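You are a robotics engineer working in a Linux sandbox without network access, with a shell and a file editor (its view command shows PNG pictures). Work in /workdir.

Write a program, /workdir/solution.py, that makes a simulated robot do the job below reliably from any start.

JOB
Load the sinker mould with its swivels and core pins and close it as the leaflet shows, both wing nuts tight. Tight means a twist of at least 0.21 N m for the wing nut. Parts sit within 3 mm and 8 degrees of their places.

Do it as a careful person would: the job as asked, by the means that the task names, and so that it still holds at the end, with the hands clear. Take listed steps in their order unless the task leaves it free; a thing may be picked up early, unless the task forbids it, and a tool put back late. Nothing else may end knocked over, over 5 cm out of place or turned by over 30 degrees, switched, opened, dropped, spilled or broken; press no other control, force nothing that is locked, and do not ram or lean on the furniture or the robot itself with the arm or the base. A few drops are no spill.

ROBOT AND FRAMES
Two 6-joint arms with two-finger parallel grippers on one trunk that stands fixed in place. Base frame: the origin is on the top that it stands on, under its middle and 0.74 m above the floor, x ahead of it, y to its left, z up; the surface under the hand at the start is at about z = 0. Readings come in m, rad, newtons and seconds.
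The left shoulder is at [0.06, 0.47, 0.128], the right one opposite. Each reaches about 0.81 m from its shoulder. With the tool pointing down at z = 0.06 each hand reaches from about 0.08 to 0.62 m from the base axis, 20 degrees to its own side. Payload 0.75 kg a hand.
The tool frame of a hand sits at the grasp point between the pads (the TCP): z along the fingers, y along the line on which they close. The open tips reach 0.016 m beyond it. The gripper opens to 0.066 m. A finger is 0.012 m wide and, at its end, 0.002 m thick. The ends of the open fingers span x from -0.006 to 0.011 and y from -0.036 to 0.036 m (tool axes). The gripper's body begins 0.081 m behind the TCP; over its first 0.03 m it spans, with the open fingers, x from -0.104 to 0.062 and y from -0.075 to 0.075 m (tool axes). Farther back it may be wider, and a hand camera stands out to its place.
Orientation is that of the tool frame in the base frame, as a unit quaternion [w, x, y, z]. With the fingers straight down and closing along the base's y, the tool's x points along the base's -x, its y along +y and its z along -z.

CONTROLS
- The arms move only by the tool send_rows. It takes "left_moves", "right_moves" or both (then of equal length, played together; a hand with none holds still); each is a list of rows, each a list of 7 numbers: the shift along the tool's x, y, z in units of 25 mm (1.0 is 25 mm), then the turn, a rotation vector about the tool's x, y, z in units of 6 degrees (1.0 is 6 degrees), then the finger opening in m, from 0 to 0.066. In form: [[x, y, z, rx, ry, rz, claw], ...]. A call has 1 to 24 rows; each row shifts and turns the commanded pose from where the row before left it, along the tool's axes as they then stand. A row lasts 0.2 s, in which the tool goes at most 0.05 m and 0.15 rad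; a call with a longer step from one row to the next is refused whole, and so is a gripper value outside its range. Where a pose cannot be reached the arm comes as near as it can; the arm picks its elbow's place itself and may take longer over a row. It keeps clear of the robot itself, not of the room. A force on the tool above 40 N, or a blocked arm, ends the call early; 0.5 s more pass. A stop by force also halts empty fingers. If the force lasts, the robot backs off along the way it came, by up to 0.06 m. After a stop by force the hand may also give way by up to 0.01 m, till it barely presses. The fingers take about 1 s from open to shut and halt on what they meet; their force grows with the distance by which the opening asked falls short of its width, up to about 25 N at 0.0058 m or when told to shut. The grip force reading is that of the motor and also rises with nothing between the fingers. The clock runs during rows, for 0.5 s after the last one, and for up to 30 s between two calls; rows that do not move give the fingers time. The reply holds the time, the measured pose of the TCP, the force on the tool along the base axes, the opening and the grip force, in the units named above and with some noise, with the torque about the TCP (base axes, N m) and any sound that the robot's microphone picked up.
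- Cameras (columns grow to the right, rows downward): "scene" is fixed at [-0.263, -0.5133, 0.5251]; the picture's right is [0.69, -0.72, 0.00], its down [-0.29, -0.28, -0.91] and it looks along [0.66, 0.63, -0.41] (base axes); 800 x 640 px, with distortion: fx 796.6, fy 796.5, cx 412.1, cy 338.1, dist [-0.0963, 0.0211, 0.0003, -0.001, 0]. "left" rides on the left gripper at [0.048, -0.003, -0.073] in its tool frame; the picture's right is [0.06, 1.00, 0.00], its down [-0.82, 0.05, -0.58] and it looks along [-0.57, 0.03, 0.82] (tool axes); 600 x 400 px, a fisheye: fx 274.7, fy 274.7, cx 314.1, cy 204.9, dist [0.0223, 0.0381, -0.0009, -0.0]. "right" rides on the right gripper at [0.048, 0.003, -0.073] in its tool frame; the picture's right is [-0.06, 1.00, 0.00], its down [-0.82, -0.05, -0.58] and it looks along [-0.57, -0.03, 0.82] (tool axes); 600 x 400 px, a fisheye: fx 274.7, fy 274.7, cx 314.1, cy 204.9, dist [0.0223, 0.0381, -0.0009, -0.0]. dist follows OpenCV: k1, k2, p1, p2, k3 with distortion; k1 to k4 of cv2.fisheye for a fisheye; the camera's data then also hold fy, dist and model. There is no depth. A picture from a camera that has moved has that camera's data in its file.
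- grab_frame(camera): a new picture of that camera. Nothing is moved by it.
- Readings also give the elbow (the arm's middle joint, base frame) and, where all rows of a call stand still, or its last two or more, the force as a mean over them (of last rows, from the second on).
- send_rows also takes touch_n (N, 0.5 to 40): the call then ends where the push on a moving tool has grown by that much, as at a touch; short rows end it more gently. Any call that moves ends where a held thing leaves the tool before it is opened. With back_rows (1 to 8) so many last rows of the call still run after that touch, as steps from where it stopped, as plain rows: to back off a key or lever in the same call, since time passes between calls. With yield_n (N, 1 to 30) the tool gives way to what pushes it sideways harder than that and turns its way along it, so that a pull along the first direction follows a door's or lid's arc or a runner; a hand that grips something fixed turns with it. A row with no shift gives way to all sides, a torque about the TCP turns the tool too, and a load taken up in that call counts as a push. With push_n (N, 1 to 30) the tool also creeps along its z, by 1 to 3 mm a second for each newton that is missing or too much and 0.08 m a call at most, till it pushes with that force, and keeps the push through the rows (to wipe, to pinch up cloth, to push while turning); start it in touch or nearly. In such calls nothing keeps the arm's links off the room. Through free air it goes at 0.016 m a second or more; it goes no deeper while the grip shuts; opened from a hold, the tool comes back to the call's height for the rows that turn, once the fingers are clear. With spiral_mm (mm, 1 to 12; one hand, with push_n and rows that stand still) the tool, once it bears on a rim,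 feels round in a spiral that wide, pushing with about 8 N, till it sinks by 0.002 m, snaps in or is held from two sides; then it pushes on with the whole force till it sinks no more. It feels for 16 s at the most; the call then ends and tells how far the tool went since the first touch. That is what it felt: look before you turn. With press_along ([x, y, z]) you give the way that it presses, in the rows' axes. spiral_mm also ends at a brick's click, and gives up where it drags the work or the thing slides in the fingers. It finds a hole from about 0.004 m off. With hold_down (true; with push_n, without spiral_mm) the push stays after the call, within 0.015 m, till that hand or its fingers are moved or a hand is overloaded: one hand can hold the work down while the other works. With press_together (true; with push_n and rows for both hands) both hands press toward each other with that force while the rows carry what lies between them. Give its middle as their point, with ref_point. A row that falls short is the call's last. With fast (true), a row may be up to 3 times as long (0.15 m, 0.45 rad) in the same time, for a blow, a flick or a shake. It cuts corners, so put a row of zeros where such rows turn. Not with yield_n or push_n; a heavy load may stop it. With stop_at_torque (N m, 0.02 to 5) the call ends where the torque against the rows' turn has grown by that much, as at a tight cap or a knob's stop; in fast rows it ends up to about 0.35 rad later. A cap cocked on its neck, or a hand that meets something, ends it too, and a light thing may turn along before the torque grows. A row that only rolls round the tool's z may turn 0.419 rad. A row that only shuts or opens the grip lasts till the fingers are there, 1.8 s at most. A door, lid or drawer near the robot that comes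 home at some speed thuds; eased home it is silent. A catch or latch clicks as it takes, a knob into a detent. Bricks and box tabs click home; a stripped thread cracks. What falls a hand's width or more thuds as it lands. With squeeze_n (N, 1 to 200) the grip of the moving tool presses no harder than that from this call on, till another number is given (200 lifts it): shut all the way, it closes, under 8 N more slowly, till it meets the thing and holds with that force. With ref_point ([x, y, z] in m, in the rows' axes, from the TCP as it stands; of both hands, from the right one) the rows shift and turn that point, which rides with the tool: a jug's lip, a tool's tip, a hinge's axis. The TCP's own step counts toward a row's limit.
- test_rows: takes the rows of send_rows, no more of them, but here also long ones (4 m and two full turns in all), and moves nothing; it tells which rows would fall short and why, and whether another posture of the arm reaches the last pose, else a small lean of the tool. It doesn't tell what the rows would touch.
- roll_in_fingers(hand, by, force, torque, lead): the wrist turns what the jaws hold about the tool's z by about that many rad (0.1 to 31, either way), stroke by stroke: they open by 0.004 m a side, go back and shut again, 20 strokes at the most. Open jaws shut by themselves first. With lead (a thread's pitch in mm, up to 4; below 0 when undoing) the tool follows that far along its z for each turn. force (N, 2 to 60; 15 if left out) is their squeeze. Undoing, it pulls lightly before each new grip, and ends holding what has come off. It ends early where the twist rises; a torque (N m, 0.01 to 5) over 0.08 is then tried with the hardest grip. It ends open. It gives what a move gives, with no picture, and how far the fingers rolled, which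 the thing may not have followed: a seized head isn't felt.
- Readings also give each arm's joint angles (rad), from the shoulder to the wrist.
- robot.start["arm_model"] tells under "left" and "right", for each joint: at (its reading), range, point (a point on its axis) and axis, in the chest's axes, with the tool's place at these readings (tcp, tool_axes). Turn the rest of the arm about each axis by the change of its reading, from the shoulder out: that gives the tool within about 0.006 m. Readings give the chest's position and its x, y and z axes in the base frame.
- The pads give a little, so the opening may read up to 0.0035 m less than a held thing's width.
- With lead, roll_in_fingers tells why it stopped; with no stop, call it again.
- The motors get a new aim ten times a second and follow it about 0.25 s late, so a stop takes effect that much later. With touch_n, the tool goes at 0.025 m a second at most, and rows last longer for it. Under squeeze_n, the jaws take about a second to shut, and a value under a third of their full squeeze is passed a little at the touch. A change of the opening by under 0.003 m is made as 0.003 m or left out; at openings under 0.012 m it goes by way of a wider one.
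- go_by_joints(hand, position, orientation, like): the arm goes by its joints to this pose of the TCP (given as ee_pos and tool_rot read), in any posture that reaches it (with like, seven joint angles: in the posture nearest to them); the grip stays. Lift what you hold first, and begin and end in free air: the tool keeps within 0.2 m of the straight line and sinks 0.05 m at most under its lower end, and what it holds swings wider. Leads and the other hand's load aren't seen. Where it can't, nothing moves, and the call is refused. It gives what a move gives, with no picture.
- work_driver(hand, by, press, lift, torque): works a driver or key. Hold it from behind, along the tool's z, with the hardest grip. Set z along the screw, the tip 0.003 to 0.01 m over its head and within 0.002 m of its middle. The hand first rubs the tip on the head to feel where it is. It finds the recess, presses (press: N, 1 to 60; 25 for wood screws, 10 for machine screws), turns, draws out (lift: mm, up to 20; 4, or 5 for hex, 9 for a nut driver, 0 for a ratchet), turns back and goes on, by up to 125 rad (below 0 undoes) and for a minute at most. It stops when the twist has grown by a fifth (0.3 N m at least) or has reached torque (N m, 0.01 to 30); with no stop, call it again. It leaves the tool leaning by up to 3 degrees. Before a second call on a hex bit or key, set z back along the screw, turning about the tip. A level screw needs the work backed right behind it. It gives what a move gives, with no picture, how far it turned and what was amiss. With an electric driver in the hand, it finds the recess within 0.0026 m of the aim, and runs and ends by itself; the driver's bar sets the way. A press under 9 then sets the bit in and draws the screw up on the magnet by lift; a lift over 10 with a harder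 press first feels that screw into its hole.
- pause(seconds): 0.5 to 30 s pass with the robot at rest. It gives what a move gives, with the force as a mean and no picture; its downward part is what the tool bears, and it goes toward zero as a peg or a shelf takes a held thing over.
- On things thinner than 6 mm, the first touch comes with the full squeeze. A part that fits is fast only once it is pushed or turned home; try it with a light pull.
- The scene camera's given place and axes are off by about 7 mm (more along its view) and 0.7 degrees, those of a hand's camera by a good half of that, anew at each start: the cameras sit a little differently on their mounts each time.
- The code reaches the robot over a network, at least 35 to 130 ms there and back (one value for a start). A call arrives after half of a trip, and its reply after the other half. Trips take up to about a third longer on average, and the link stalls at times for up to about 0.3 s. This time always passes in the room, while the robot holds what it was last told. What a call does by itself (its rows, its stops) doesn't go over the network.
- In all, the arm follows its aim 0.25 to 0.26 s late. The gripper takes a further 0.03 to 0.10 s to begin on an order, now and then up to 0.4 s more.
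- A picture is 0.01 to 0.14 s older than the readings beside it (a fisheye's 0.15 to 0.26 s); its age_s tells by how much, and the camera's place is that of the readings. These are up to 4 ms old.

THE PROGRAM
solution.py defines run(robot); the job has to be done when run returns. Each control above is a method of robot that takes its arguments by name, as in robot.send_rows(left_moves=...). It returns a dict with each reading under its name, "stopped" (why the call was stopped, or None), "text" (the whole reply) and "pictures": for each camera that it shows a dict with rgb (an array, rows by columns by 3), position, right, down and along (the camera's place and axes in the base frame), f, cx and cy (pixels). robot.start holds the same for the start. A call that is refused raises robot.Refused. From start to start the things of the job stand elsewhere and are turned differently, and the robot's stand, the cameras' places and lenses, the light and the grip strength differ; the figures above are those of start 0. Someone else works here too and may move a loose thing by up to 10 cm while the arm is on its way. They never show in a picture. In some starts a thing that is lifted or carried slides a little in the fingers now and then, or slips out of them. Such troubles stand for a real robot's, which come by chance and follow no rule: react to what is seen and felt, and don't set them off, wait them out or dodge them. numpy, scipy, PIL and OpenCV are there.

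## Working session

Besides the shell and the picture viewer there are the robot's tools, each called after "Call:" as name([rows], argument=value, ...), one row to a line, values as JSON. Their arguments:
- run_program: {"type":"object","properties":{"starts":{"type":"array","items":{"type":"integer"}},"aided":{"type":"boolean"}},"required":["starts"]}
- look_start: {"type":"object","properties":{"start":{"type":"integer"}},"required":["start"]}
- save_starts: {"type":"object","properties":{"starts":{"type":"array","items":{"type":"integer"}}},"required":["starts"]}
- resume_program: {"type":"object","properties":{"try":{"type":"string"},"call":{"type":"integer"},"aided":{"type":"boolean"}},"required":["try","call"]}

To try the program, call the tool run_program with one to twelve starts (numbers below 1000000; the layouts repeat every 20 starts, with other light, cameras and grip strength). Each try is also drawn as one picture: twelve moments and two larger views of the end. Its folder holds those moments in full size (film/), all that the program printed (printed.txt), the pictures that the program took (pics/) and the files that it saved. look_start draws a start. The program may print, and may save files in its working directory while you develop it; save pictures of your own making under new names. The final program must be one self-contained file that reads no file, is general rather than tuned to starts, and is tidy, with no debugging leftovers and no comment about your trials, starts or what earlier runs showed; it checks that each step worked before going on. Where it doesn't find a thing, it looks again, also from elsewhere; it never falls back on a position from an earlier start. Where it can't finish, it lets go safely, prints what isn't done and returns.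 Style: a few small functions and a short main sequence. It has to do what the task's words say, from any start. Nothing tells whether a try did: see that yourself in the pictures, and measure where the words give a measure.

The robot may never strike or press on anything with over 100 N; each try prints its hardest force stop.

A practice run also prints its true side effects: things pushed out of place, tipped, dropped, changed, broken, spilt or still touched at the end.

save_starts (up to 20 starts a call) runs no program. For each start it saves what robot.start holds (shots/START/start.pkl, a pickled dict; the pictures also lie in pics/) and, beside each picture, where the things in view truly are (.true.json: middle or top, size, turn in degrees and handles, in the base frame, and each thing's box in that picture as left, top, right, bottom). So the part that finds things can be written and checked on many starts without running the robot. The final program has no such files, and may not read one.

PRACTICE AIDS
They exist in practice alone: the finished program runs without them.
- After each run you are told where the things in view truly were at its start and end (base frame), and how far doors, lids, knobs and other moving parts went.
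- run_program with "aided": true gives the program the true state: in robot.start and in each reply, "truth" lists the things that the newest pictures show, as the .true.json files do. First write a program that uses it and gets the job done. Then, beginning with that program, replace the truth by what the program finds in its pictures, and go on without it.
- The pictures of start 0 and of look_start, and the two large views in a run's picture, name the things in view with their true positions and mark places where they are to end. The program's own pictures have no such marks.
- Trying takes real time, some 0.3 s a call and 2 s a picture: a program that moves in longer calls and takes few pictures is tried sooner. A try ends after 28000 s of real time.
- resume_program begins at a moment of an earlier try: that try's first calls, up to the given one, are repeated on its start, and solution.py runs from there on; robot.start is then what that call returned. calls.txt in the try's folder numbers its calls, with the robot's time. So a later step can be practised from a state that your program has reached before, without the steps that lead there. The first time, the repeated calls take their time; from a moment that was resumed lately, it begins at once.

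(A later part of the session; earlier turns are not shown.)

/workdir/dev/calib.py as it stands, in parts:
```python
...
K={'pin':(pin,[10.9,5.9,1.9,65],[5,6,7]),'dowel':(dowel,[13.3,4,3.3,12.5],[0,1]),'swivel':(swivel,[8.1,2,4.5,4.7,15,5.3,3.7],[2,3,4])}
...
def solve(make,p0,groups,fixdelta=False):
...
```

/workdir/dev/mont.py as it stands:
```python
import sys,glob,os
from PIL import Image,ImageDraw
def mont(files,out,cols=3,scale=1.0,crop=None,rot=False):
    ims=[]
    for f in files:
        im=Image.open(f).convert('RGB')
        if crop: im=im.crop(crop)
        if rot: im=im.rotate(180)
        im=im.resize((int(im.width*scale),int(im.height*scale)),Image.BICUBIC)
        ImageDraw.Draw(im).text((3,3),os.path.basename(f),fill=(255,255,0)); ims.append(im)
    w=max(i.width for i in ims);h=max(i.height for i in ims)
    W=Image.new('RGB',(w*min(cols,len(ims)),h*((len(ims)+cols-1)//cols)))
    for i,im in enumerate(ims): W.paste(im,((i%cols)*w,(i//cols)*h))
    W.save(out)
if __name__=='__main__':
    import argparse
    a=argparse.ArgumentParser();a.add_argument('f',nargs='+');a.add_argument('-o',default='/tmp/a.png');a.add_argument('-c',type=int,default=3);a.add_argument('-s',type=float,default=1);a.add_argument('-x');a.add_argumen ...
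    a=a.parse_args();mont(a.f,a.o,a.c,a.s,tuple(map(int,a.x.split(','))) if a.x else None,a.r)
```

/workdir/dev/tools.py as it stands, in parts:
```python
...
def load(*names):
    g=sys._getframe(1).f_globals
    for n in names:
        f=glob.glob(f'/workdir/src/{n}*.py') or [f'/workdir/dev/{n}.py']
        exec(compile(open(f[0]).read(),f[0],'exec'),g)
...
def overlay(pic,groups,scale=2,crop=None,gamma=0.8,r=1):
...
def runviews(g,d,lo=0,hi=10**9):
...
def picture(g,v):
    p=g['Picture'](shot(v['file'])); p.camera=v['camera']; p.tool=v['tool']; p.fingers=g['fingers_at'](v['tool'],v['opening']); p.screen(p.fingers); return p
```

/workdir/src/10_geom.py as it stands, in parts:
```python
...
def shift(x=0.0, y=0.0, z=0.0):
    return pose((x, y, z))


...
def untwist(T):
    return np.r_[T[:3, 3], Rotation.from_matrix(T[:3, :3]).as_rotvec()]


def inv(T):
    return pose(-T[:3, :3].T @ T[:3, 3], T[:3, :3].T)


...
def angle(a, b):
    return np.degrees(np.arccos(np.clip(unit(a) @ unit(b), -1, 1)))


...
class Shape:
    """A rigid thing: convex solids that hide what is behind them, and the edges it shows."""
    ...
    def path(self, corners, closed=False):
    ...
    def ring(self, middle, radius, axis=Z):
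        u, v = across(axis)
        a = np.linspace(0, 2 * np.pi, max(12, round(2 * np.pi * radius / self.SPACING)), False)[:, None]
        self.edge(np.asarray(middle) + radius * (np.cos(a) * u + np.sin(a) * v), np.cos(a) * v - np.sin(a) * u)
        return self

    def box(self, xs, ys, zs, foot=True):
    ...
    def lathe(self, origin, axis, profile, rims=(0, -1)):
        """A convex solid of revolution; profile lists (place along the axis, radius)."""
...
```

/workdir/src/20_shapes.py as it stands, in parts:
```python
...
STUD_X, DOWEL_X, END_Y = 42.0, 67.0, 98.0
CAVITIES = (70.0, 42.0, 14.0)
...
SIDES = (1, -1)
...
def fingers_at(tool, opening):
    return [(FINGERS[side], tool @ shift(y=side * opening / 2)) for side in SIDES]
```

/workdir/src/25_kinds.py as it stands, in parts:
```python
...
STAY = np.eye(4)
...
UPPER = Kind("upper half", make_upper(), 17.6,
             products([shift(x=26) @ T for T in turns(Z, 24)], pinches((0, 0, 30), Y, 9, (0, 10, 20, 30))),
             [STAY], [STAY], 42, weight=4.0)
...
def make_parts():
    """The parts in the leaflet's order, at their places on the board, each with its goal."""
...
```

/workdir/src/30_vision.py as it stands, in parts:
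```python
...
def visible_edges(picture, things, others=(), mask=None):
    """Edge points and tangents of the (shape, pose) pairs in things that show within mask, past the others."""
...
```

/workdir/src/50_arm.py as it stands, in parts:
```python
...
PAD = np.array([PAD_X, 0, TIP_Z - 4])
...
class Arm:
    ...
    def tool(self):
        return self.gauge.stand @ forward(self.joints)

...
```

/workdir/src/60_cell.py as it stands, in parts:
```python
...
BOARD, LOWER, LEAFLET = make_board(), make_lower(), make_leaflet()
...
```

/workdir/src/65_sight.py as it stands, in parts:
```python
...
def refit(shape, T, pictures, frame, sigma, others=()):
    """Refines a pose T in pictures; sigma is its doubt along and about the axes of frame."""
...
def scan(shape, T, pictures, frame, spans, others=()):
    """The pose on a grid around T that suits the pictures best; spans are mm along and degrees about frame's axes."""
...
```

```bash
cd /workdir && for s in 2 0; do echo S$s; awk '/plan upper/{f=1} /DONE 8|TROUBLE 8/{print; exit} f' runs/020_start$s/log.txt | grep -v "scan\|look" | cut -c1-130 | tail -22; done
```

```text
S2
 421   = dest [42.  0. 38.] True tilt 17 q [-0.9  0.7 -0.6  0.   1.1 -0.1]
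 423   refit part 0.65 d [0.04 -0.05 -0.12 | -0.0 -0.3 0.3] at [43.67 3.63 108.80 | -0.1 -0.1 -0.5]
 423   refit lower 0.83 d [-0.55 -0.18 -0.14 | 0.1 -0.1 0.2]
 424     glide z 114.1 miss [0.38 1.08 4.87] rot [-0.1 -0.1 -0.5] Fz -0.5 
 425   refit part 0.55 d [0.04 -0.03 -0.69 | -0.4 -0.2 0.1] at [41.95 1.13 95.79 | 0.1 -0.7 -0.3]
 425   refit lower 0.89 d [1.17 -0.03 0.15 | -0.1 0.0 -0.6]
 429     sink z 81.7 miss [-0.82 -0.2   0.3 ] rot [ 0.4 -0.5  0.3] Fz -0.4 True
 430     glide z 114.2 miss [-1.71 -1.2   2.77] rot [0.2 0.1 0.1] Fz -8.2 
 431     sink z 81.7 miss [ 0.48 -2.11 12.27] rot [-0.3 -0.2  0.1] Fz -0.3 False
 432     glide z 114.2 miss [-0.25 -0.91  3.61] rot [-0.  -0.1  0.1] Fz -0.5 
 437     sink z 81.7 miss [ 1.01 -0.16  1.77] rot [-0.  -0.1 -0. ] Fz -2.7 False
 438     glide z 114.2 miss [0.02 0.71 1.48] rot [ 0.2  0.2 -0. ] Fz -9.0 
 439     sink z 81.7 miss [ 1.26 -1.13 11.02] rot [-0.3 -0.1 -0. ] Fz -2.0 False
 440     glide z 114.2 miss [-0.38  0.61  0.88] rot [0.2 0.2 0. ] Fz -0.5 
 444     sink z 81.7 miss [-0.3   0.67 -0.54] rot [ 0.1  0.1 -0. ] Fz -1.5 True
 450     sink z 74.2 miss [ 0.13 -0.81 -1.69] rot [-0.3 -0.1  0.1] Fz 1.4 True
 451     sink z 39.2 miss [ 0.42 -1.49 30.37] rot [-1.2 -0.9  0. ] Fz 7.0 False
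 452     grip (24.6,) -> 24.4 force 0.1
 453     glide z 116.6 miss [-0.21 -1.47  1.99] rot [-0.2  0.4 -0.2] Fz -3.7 
 455     glide z 142.7 miss [-0.64 -1.59  0.2 ] rot [-0.2  0.2 -0.1] Fz 2.2 
 456   refit part 0.36 d [-0.26 -0.64 -1.03 | 0.9 3.5 -0.9] at [42.74 -0.64 70.97 | 0.9 3.5 -0.9]
 456 DONE 8 upper half [0.74 -0.64 32.97 | 0.9 3.5 -0.9]
S0
 526   refit part 0.86 d [0.08 -0.00 -0.05 | 0.0 -0.3 0.0] at [2.22 255.02 25.40 | -0.1 -0.8 0.1]
 530     sink z 54.8 miss [ 0.11 -0.44  0.46] rot [-0.2  0.   0. ] Fz 3.4 True
 533     sink z 51.1 miss [-0.53  0.21  0.36] rot [-0.2 -0.1 -0.1] Fz 2.5 True
 534     grip (0,) -> 17.4 force 25.2
 535     glide z 79.7 miss [-1.7   0.43 -4.01] rot [ 0.   0.  -0.2] Fz -9.3 
 536   refit part 0.74 d [0.23 0.34 -0.38 | -0.4 -1.2 0.2] at [0.67 255.73 51.00 | -0.4 -2.0 -0.3]
 536   = dest [42.  0. 38.] True tilt 1 q [-0.8  0.7 -0.5 -0.   1.4 -0.2]
 538   refit part 0.75 d [0.08 0.04 -0.08 | 0.1 0.1 0.1] at [42.83 1.93 109.22 | -0.3 -0.3 -0.5]
 538   refit lower 0.72 d [-0.14 -0.08 -0.10 | 0.1 -0.0 0.3]
 539     glide z 113.4 miss [ 0.58  0.31 -1.08] rot [-0.3 -0.3  0.1] Fz -0.8 
 540   refit part 0.75 d [0.01 -0.02 -0.01 | -0.1 -0.2 0.0] at [43.64 -0.68 89.22 | -0.3 -0.6 0.6]
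 540   refit lower 0.84 d [-0.18 -0.13 -0.06 | 0.1 0.0 0.2]
 543     sink z 81.4 miss [-0.75  0.7  -0.14] rot [-0.1 -0.1  0.4] Fz -1.2 True
 544     glide z 113.9 miss [-0.55  0.08 -1.58] rot [-0.1 -0.1  0.3] Fz -8.5 
 549     sink z 81.4 miss [-0.09 -0.03 -1.51] rot [-0.3 -0.3 -0.2] Fz 0.0 True
 551     sink z 73.9 miss [-0.55  0.25  0.18] rot [-0.3 -0.3 -0.3] Fz -2.1 True
 557     sink z 38.9 miss [0.72 0.5  4.32] rot [-0.8 -1.2  0. ] Fz 5.6 False
 558     grip (24.6,) -> 24.4 force 0.0
 559     glide z 91.0 miss [-0.05 -0.29  0.14] rot [-0.2 -0.3 -0.2] Fz -3.8 
 561     glide z 120.6 miss [-2.53 -3.32 -0.15] rot [-0.3 -0.3 -0.3] Fz -4.4 
 562   refit part 0.58 d [-0.09 -0.45 1.13 | -0.7 0.2 0.1] at [41.91 -0.45 40.13 | -0.7 0.2 0.1]
 562 DONE 8 upper half [-0.09 -0.45 2.13 | -0.7 0.2 0.1]
```

```bash
cd /workdir && python3 dev/mont.py runs/020_start2/o0425.jpg runs/020_start2/o0456.jpg runs/020_start0/o0562.jpg runs/020_start8/o0100.jpg -x 150,100,1100,700 -c 2 -s 0.8
```

```text
(no output)
```

View /tmp/a.png

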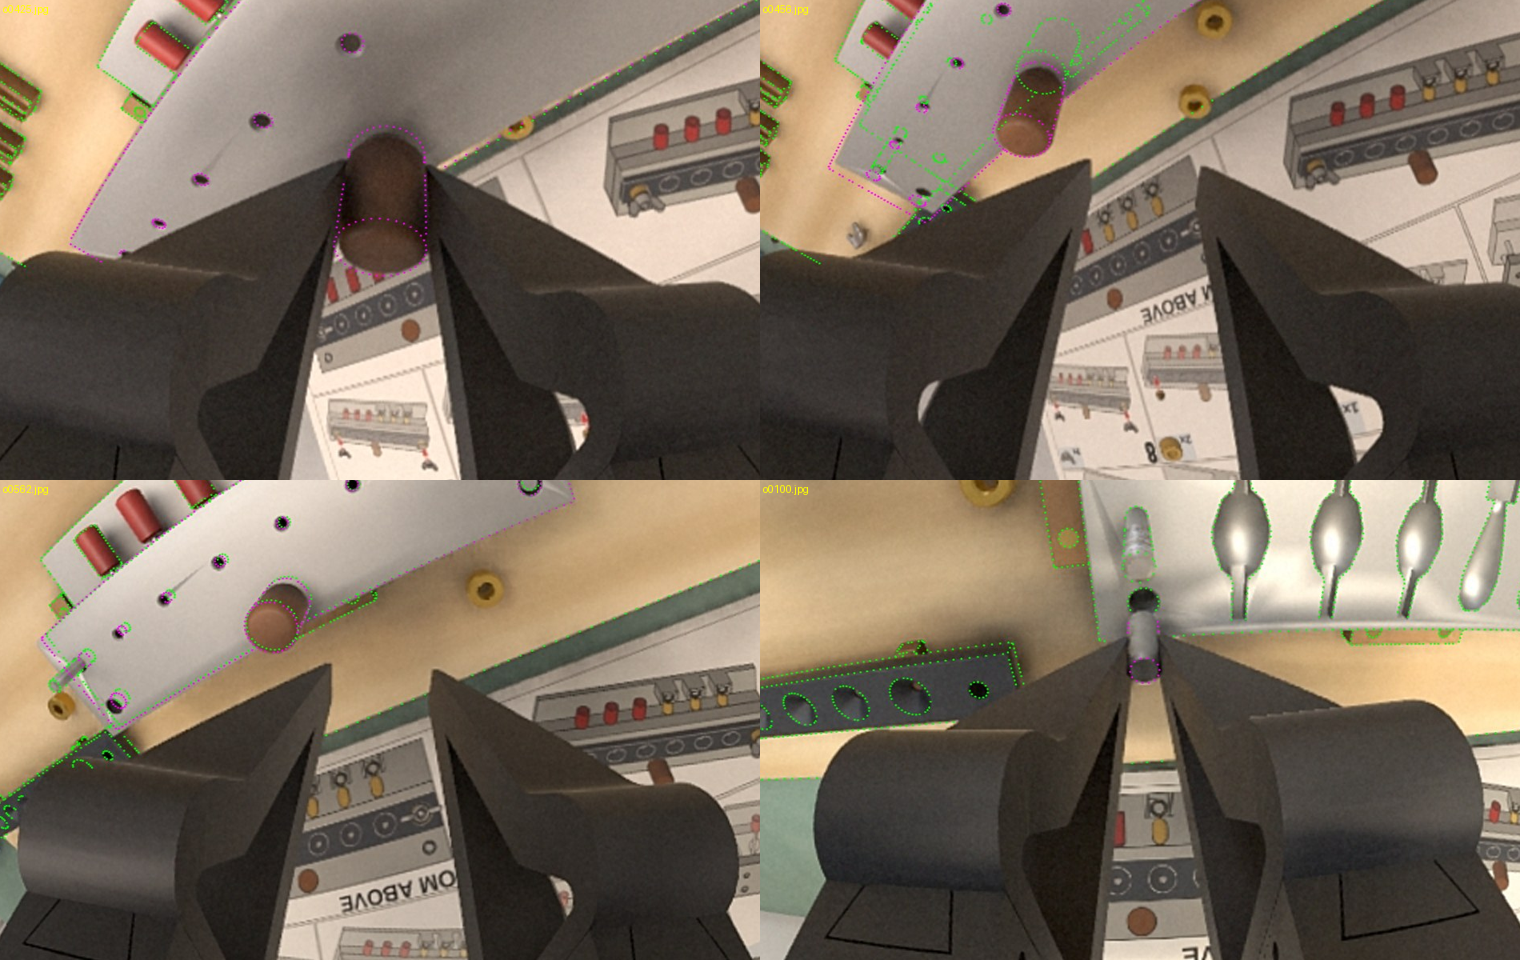

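```bash
cd /workdir && cat > /tmp/t.py <<'EOF'
import sys; sys.path.insert(0,'/workdir/dev')
from tools import *
load('10','20','25','30','35','40','45','50','55','60','65','70')
def P6(T):
    v=untwist(T); return '[%.2f %.2f %.2f | %.1f %.1f %.1f]'%(*v[:3],*np.degrees(v[3:]))
for s in (2,0,6,7,8):
  V=[v for v in runviews(globals(),f'runs/020_start{s}') if v['part']==8]
  for v in V:
    p=picture(globals(),v); T=p.tool@V[0]['held']; frame=p.tool@shift(*PAD)
    T1=scan(UPPER.shape,T,[p],frame,(3,0,8,0,5,0)); 
    for k in range(3): T1,sh=refit(UPPER.shape,T1,[p],frame,(2,2,2,3,4,3))
    print(s,v['n'],'%.2f'%sh,P6(inv(frame)@T1@inv(T)@frame),'open %.1f'%v['opening'])
    if s==2: cv2.imwrite('/tmp/u%d.png'%v['n'],overlay(p,[visible_edges(p,[(UPPER.shape,T1)],p.fingers,p.frame)[0]]))
EOF
python3 /tmp/t.py; python3 dev/mont.py /tmp/u42*.png -c 2 -s 0.65
```

```text
2 421 0.60 [0.14 -0.14 -0.54 | -1.3 -2.7 0.5] open 17.4
2 423 0.70 [0.10 -0.08 0.16 | 0.0 -0.5 0.1] open 17.4
2 425 0.74 [0.22 -0.02 -0.13 | 0.0 -0.4 0.1] open 17.4
0 536 0.75 [0.25 0.36 -0.40 | -0.4 -1.2 0.2] open 17.4
0 538 0.75 [0.33 0.36 -0.49 | -0.3 -1.1 0.3] open 17.4
0 540 0.81 [0.52 0.14 -0.51 | -0.1 -0.5 0.3] open 17.4
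6 451 0.83 [0.35 -0.09 -0.33 | -0.8 -2.6 0.2] open 17.4
6 453 0.83 [0.37 -0.10 -0.27 | -0.6 -2.6 0.2] open 17.4
6 455 0.83 [0.42 -0.08 -0.48 | -0.7 -2.9 0.2] open 17.4
7 487 0.68 [0.13 -0.00 -0.10 | -0.4 -0.2 0.1] open 17.4
7 489 0.77 [0.33 0.03 -0.49 | -0.5 -0.1 0.0] open 17.4
7 491 0.74 [0.35 -0.01 -0.36 | -0.5 0.3 -0.0] open 17.4
7 511 0.68 [0.38 0.02 -0.39 | -0.5 0.3 -0.0] open 17.4
7 516 0.75 [0.38 0.02 -0.42 | -0.5 0.0 -0.0] open 17.4
8 517 0.56 [0.03 -0.28 -0.16 | -1.1 -2.3 0.4] open 17.4
8 519 0.55 [0.28 -0.00 -0.99 | -0.7 -0.0 0.1] open 17.4
8 521 0.61 [0.32 0.13 -0.43 | -0.2 -0.1 0.1] open 17.4
```

View /tmp/a.png

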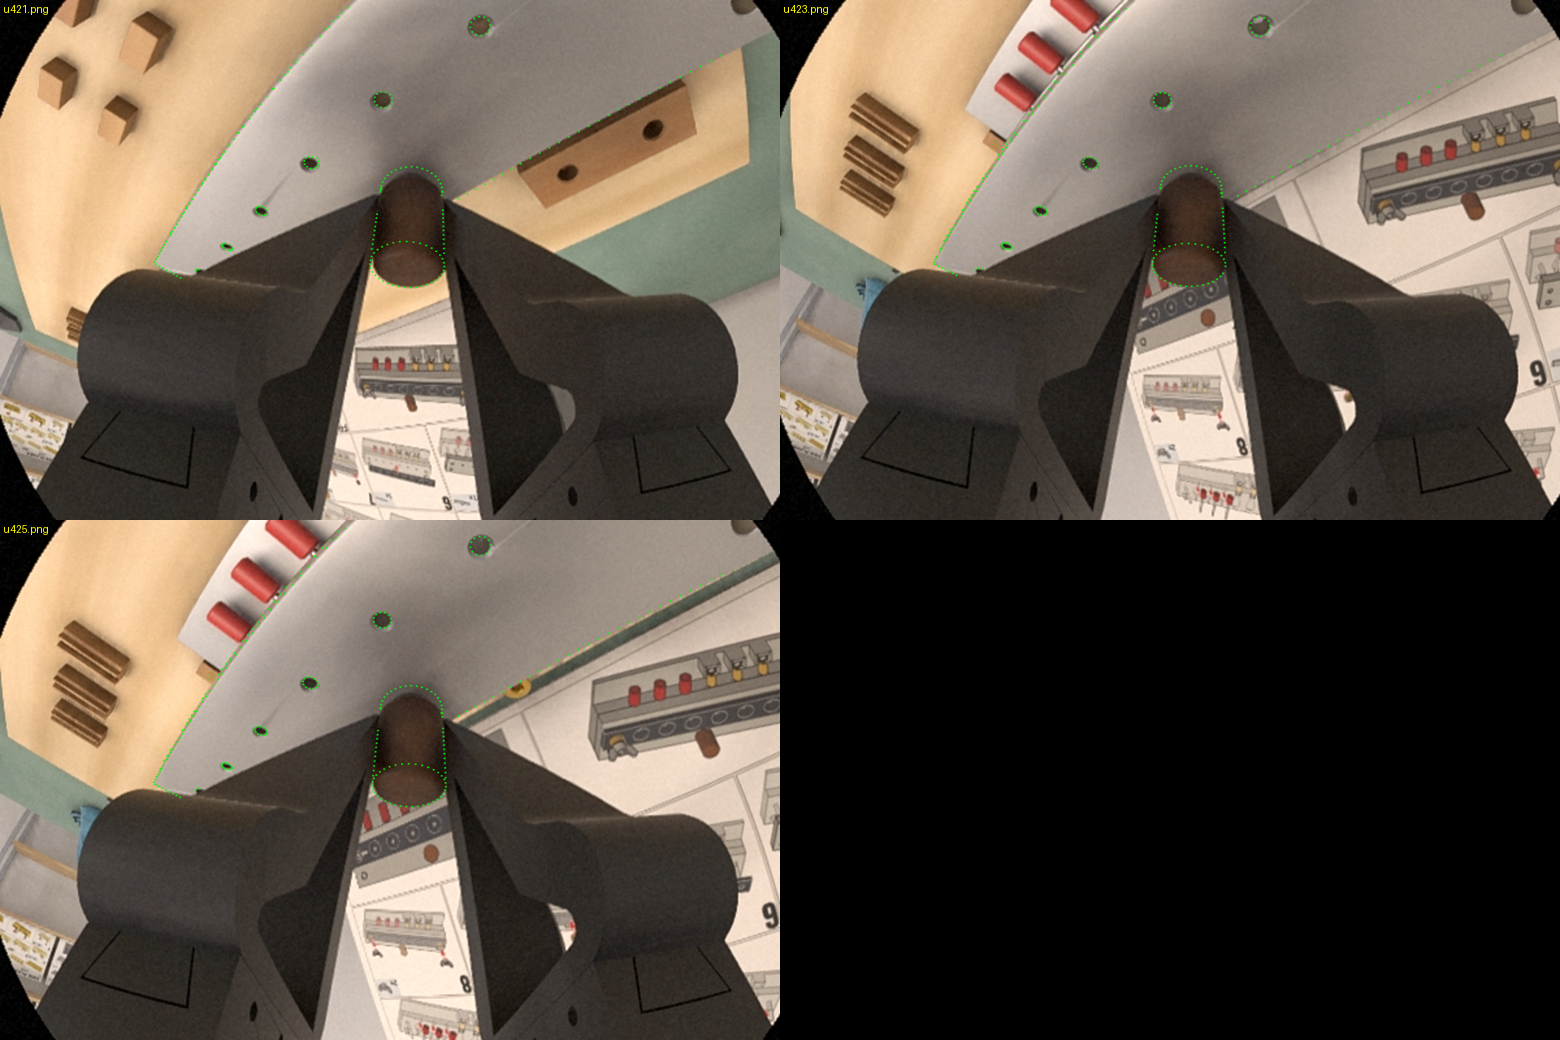

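```bash
cd /workdir && cat > dev/calib2.py <<'EOF'
from calib import *
def upper(p):
    s=Shape().box((p[0],p[1]),(-p[2],p[2]),(0.3,14)).lathe((p[3],0,0),Z,[(14,p[4]),(p[5],p[6])])
    for side in SIDES:
        s.ring((0,END_Y*side,14),p[7]).ring((DOWEL_X-STUD_X,END_Y*side,14),p[8])
        for y in CAVITIES: s.ring((p[9],y*side,14),p[10])
    return s
def plate(p):
    s=Shape().box((-p[0],p[0]),(-p[1],p[1]),(0.3,8))
    for side in SIDES:
        s.ring((0,END_Y*side,8),p[2])
        for y in CAVITIES: s.ring((p[4],y*side,8),p[3])
    return s
K['upper']=(upper,[-20.9,36.8,112,26,8.0,41.3,8.8,3.45,4.2,0,2.1],[8]); K['plate']=(plate,[13,112,3.4,8.2,0],[9])
K['pin']=(pin,[11,6,2,65],[5,6,7])
for name in sys.argv[1:]:
  make,p0,idx=K[name]; parts=make_parts()
  for mode in ('held','rest'):
    groups=[]
    for d in sorted(glob.glob('/workdir/runs/020_*')):
        V=runviews(globals(),d)
        for i in idx:
            if mode=='held':
                vs=[v for v in V if v['part']==i][:3]
                if not vs: continue
                views=[]
                for v in vs:
                    p=picture(globals(),v); p.camera=v['mount']; p.fingers=fingers_at(STAY,v['opening']); views.append((p,[]))
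                groups.append(dict(T=vs[0]['held'],views=views))
            else:
                k=[j for j,v in enumerate(V) if v['part']==i]
                if not k: continue
                vs=V[k[0]-2:k[0]]
                groups.append(dict(T=V[k[0]]['poses'][i],views=[(picture(globals(),v),[(BOARD,STAY)]) for v in vs]))
    T0=[G['T'] for G in groups]
    p,delta=solve(make,np.array(p0),groups,True)
    print(name,mode,p)
    D=np.array([np.r_[G['T'][:3,3]-T[:3,3],np.degrees(untwist(G['T']@inv(T))[3:])] for G,T in zip(groups,T0)]); print('   change',np.median(D,0),D.std(0))
    if mode=='rest': print('   z',np.median([G['T'][2,3] for G in groups]),'pitch',np.median([90-angle(G['T'][:3,0],Z) for G in groups]))
EOF
cd dev && python3 calib2.py upper plate pin swivel dowel
```

```text
upper held [-20.57  36.65 112.18  25.95   8.65  40.73   8.76   3.41   4.26  -0.31   2.08]
   change [ 0.32  0.16 -0.8  -0.18  0.14  0.03] [0.41 0.14 0.59 0.21 0.91 0.16]
upper rest [-20.65  36.77 111.85  26.21   8.68  40.15   8.98   3.4    4.15  -0.24   2.28]
   change [-0.19 -0.04  0.51  0.26  0.15  0.07] [0.04 0.02 0.11 0.07 0.04 0.05]
   z 25.475554004743202 pitch 0.5474400756774003
plate held [ 12.86 111.63   3.42   8.39   0.09]
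   change [ 0.03  0.2  -0.25 -0.66 -0.3   0.13] [0.22 0.12 0.14 0.64 0.26 0.09]
plate rest [ 12.88 111.75   3.22   8.34   0.25]
   change [-0.15 -0.01  0.08 -0.13  1.09 -0.  ] [0.2  0.02 0.1  0.12 2.32 0.02]
   z 26.4751498106884 pitch 4.366195214007142
pin held [10.51  5.64  1.94 65.41]
   change [ 1.   -0.03 -1.89  0.08 -0.04 -0.05] [0.93 0.06 1.6  0.09 1.85 0.33]
pin rest [10.57  5.84  1.57 64.8 ]
   change [ 0.04  0.04  0.07 -0.04 -0.39  0.04] [0.1  0.03 0.19 0.08 0.66 0.19]
   z 30.971312130965174 pitch 3.4000690575737025
swivel held [ 8.42  2.4   4.88  5.18 16.02  5.68  3.7 ]
   change [-2.68  0.18  5.83  0.44  0.86 -0.08] [0.37 0.17 0.8  1.25 1.1  0.27]
swivel rest [ 8.18  2.11  4.62  4.8  15.15  5.34  3.7 ]
   change [ 0.1   0.02 -0.17 -0.39  1.08  0.09] [0.03 0.02 0.06 0.77 0.2  0.08]
   z 30.48590512210936 pitch 0.8183499536656313
dowel held [13.3   3.96  3.3  12.66]
   change [-0.02  0.01 -0.3  -0.06 -0.87  0.02] [1.02 0.14 1.4  0.83 2.11 0.1 ]
dowel rest [13.33  3.86  3.34 12.59]
   change [ 0.18 -0.06  0.5  -0.09  0.23 -0.01] [0.37 0.14 0.84 1.97 2.84 0.1 ]
   z 35.155130838855456 pitch 1.591983275567344
```

```bash
cd /workdir && cat > dev/blob.py <<'EOF'
import sys; sys.path.insert(0,'/workdir/dev')
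from tools import *
load('10','20','25','30','35','40','45','50','55','60','65','70')
def things(v): return [(BOARD,STAY),(LOWER,STAY)]+[(p.kind.shape,T) for p,T in zip(make_parts(),v['poses']) if T is not None]
if __name__=='__main__':
  fs=[]
  for s,k in ((2,7),(6,7),(7,6),(8,7),(13,5),(0,4)):
    v=runviews(globals(),f'runs/020_start{s}')[k]; fs.append(v['file'])
  print(' '.join(fs))
EOF
python3 dev/mont.py $(python3 dev/blob.py) -c 2 -s 1.3 -x 0,0,600,330
```

```text
(no output)
```

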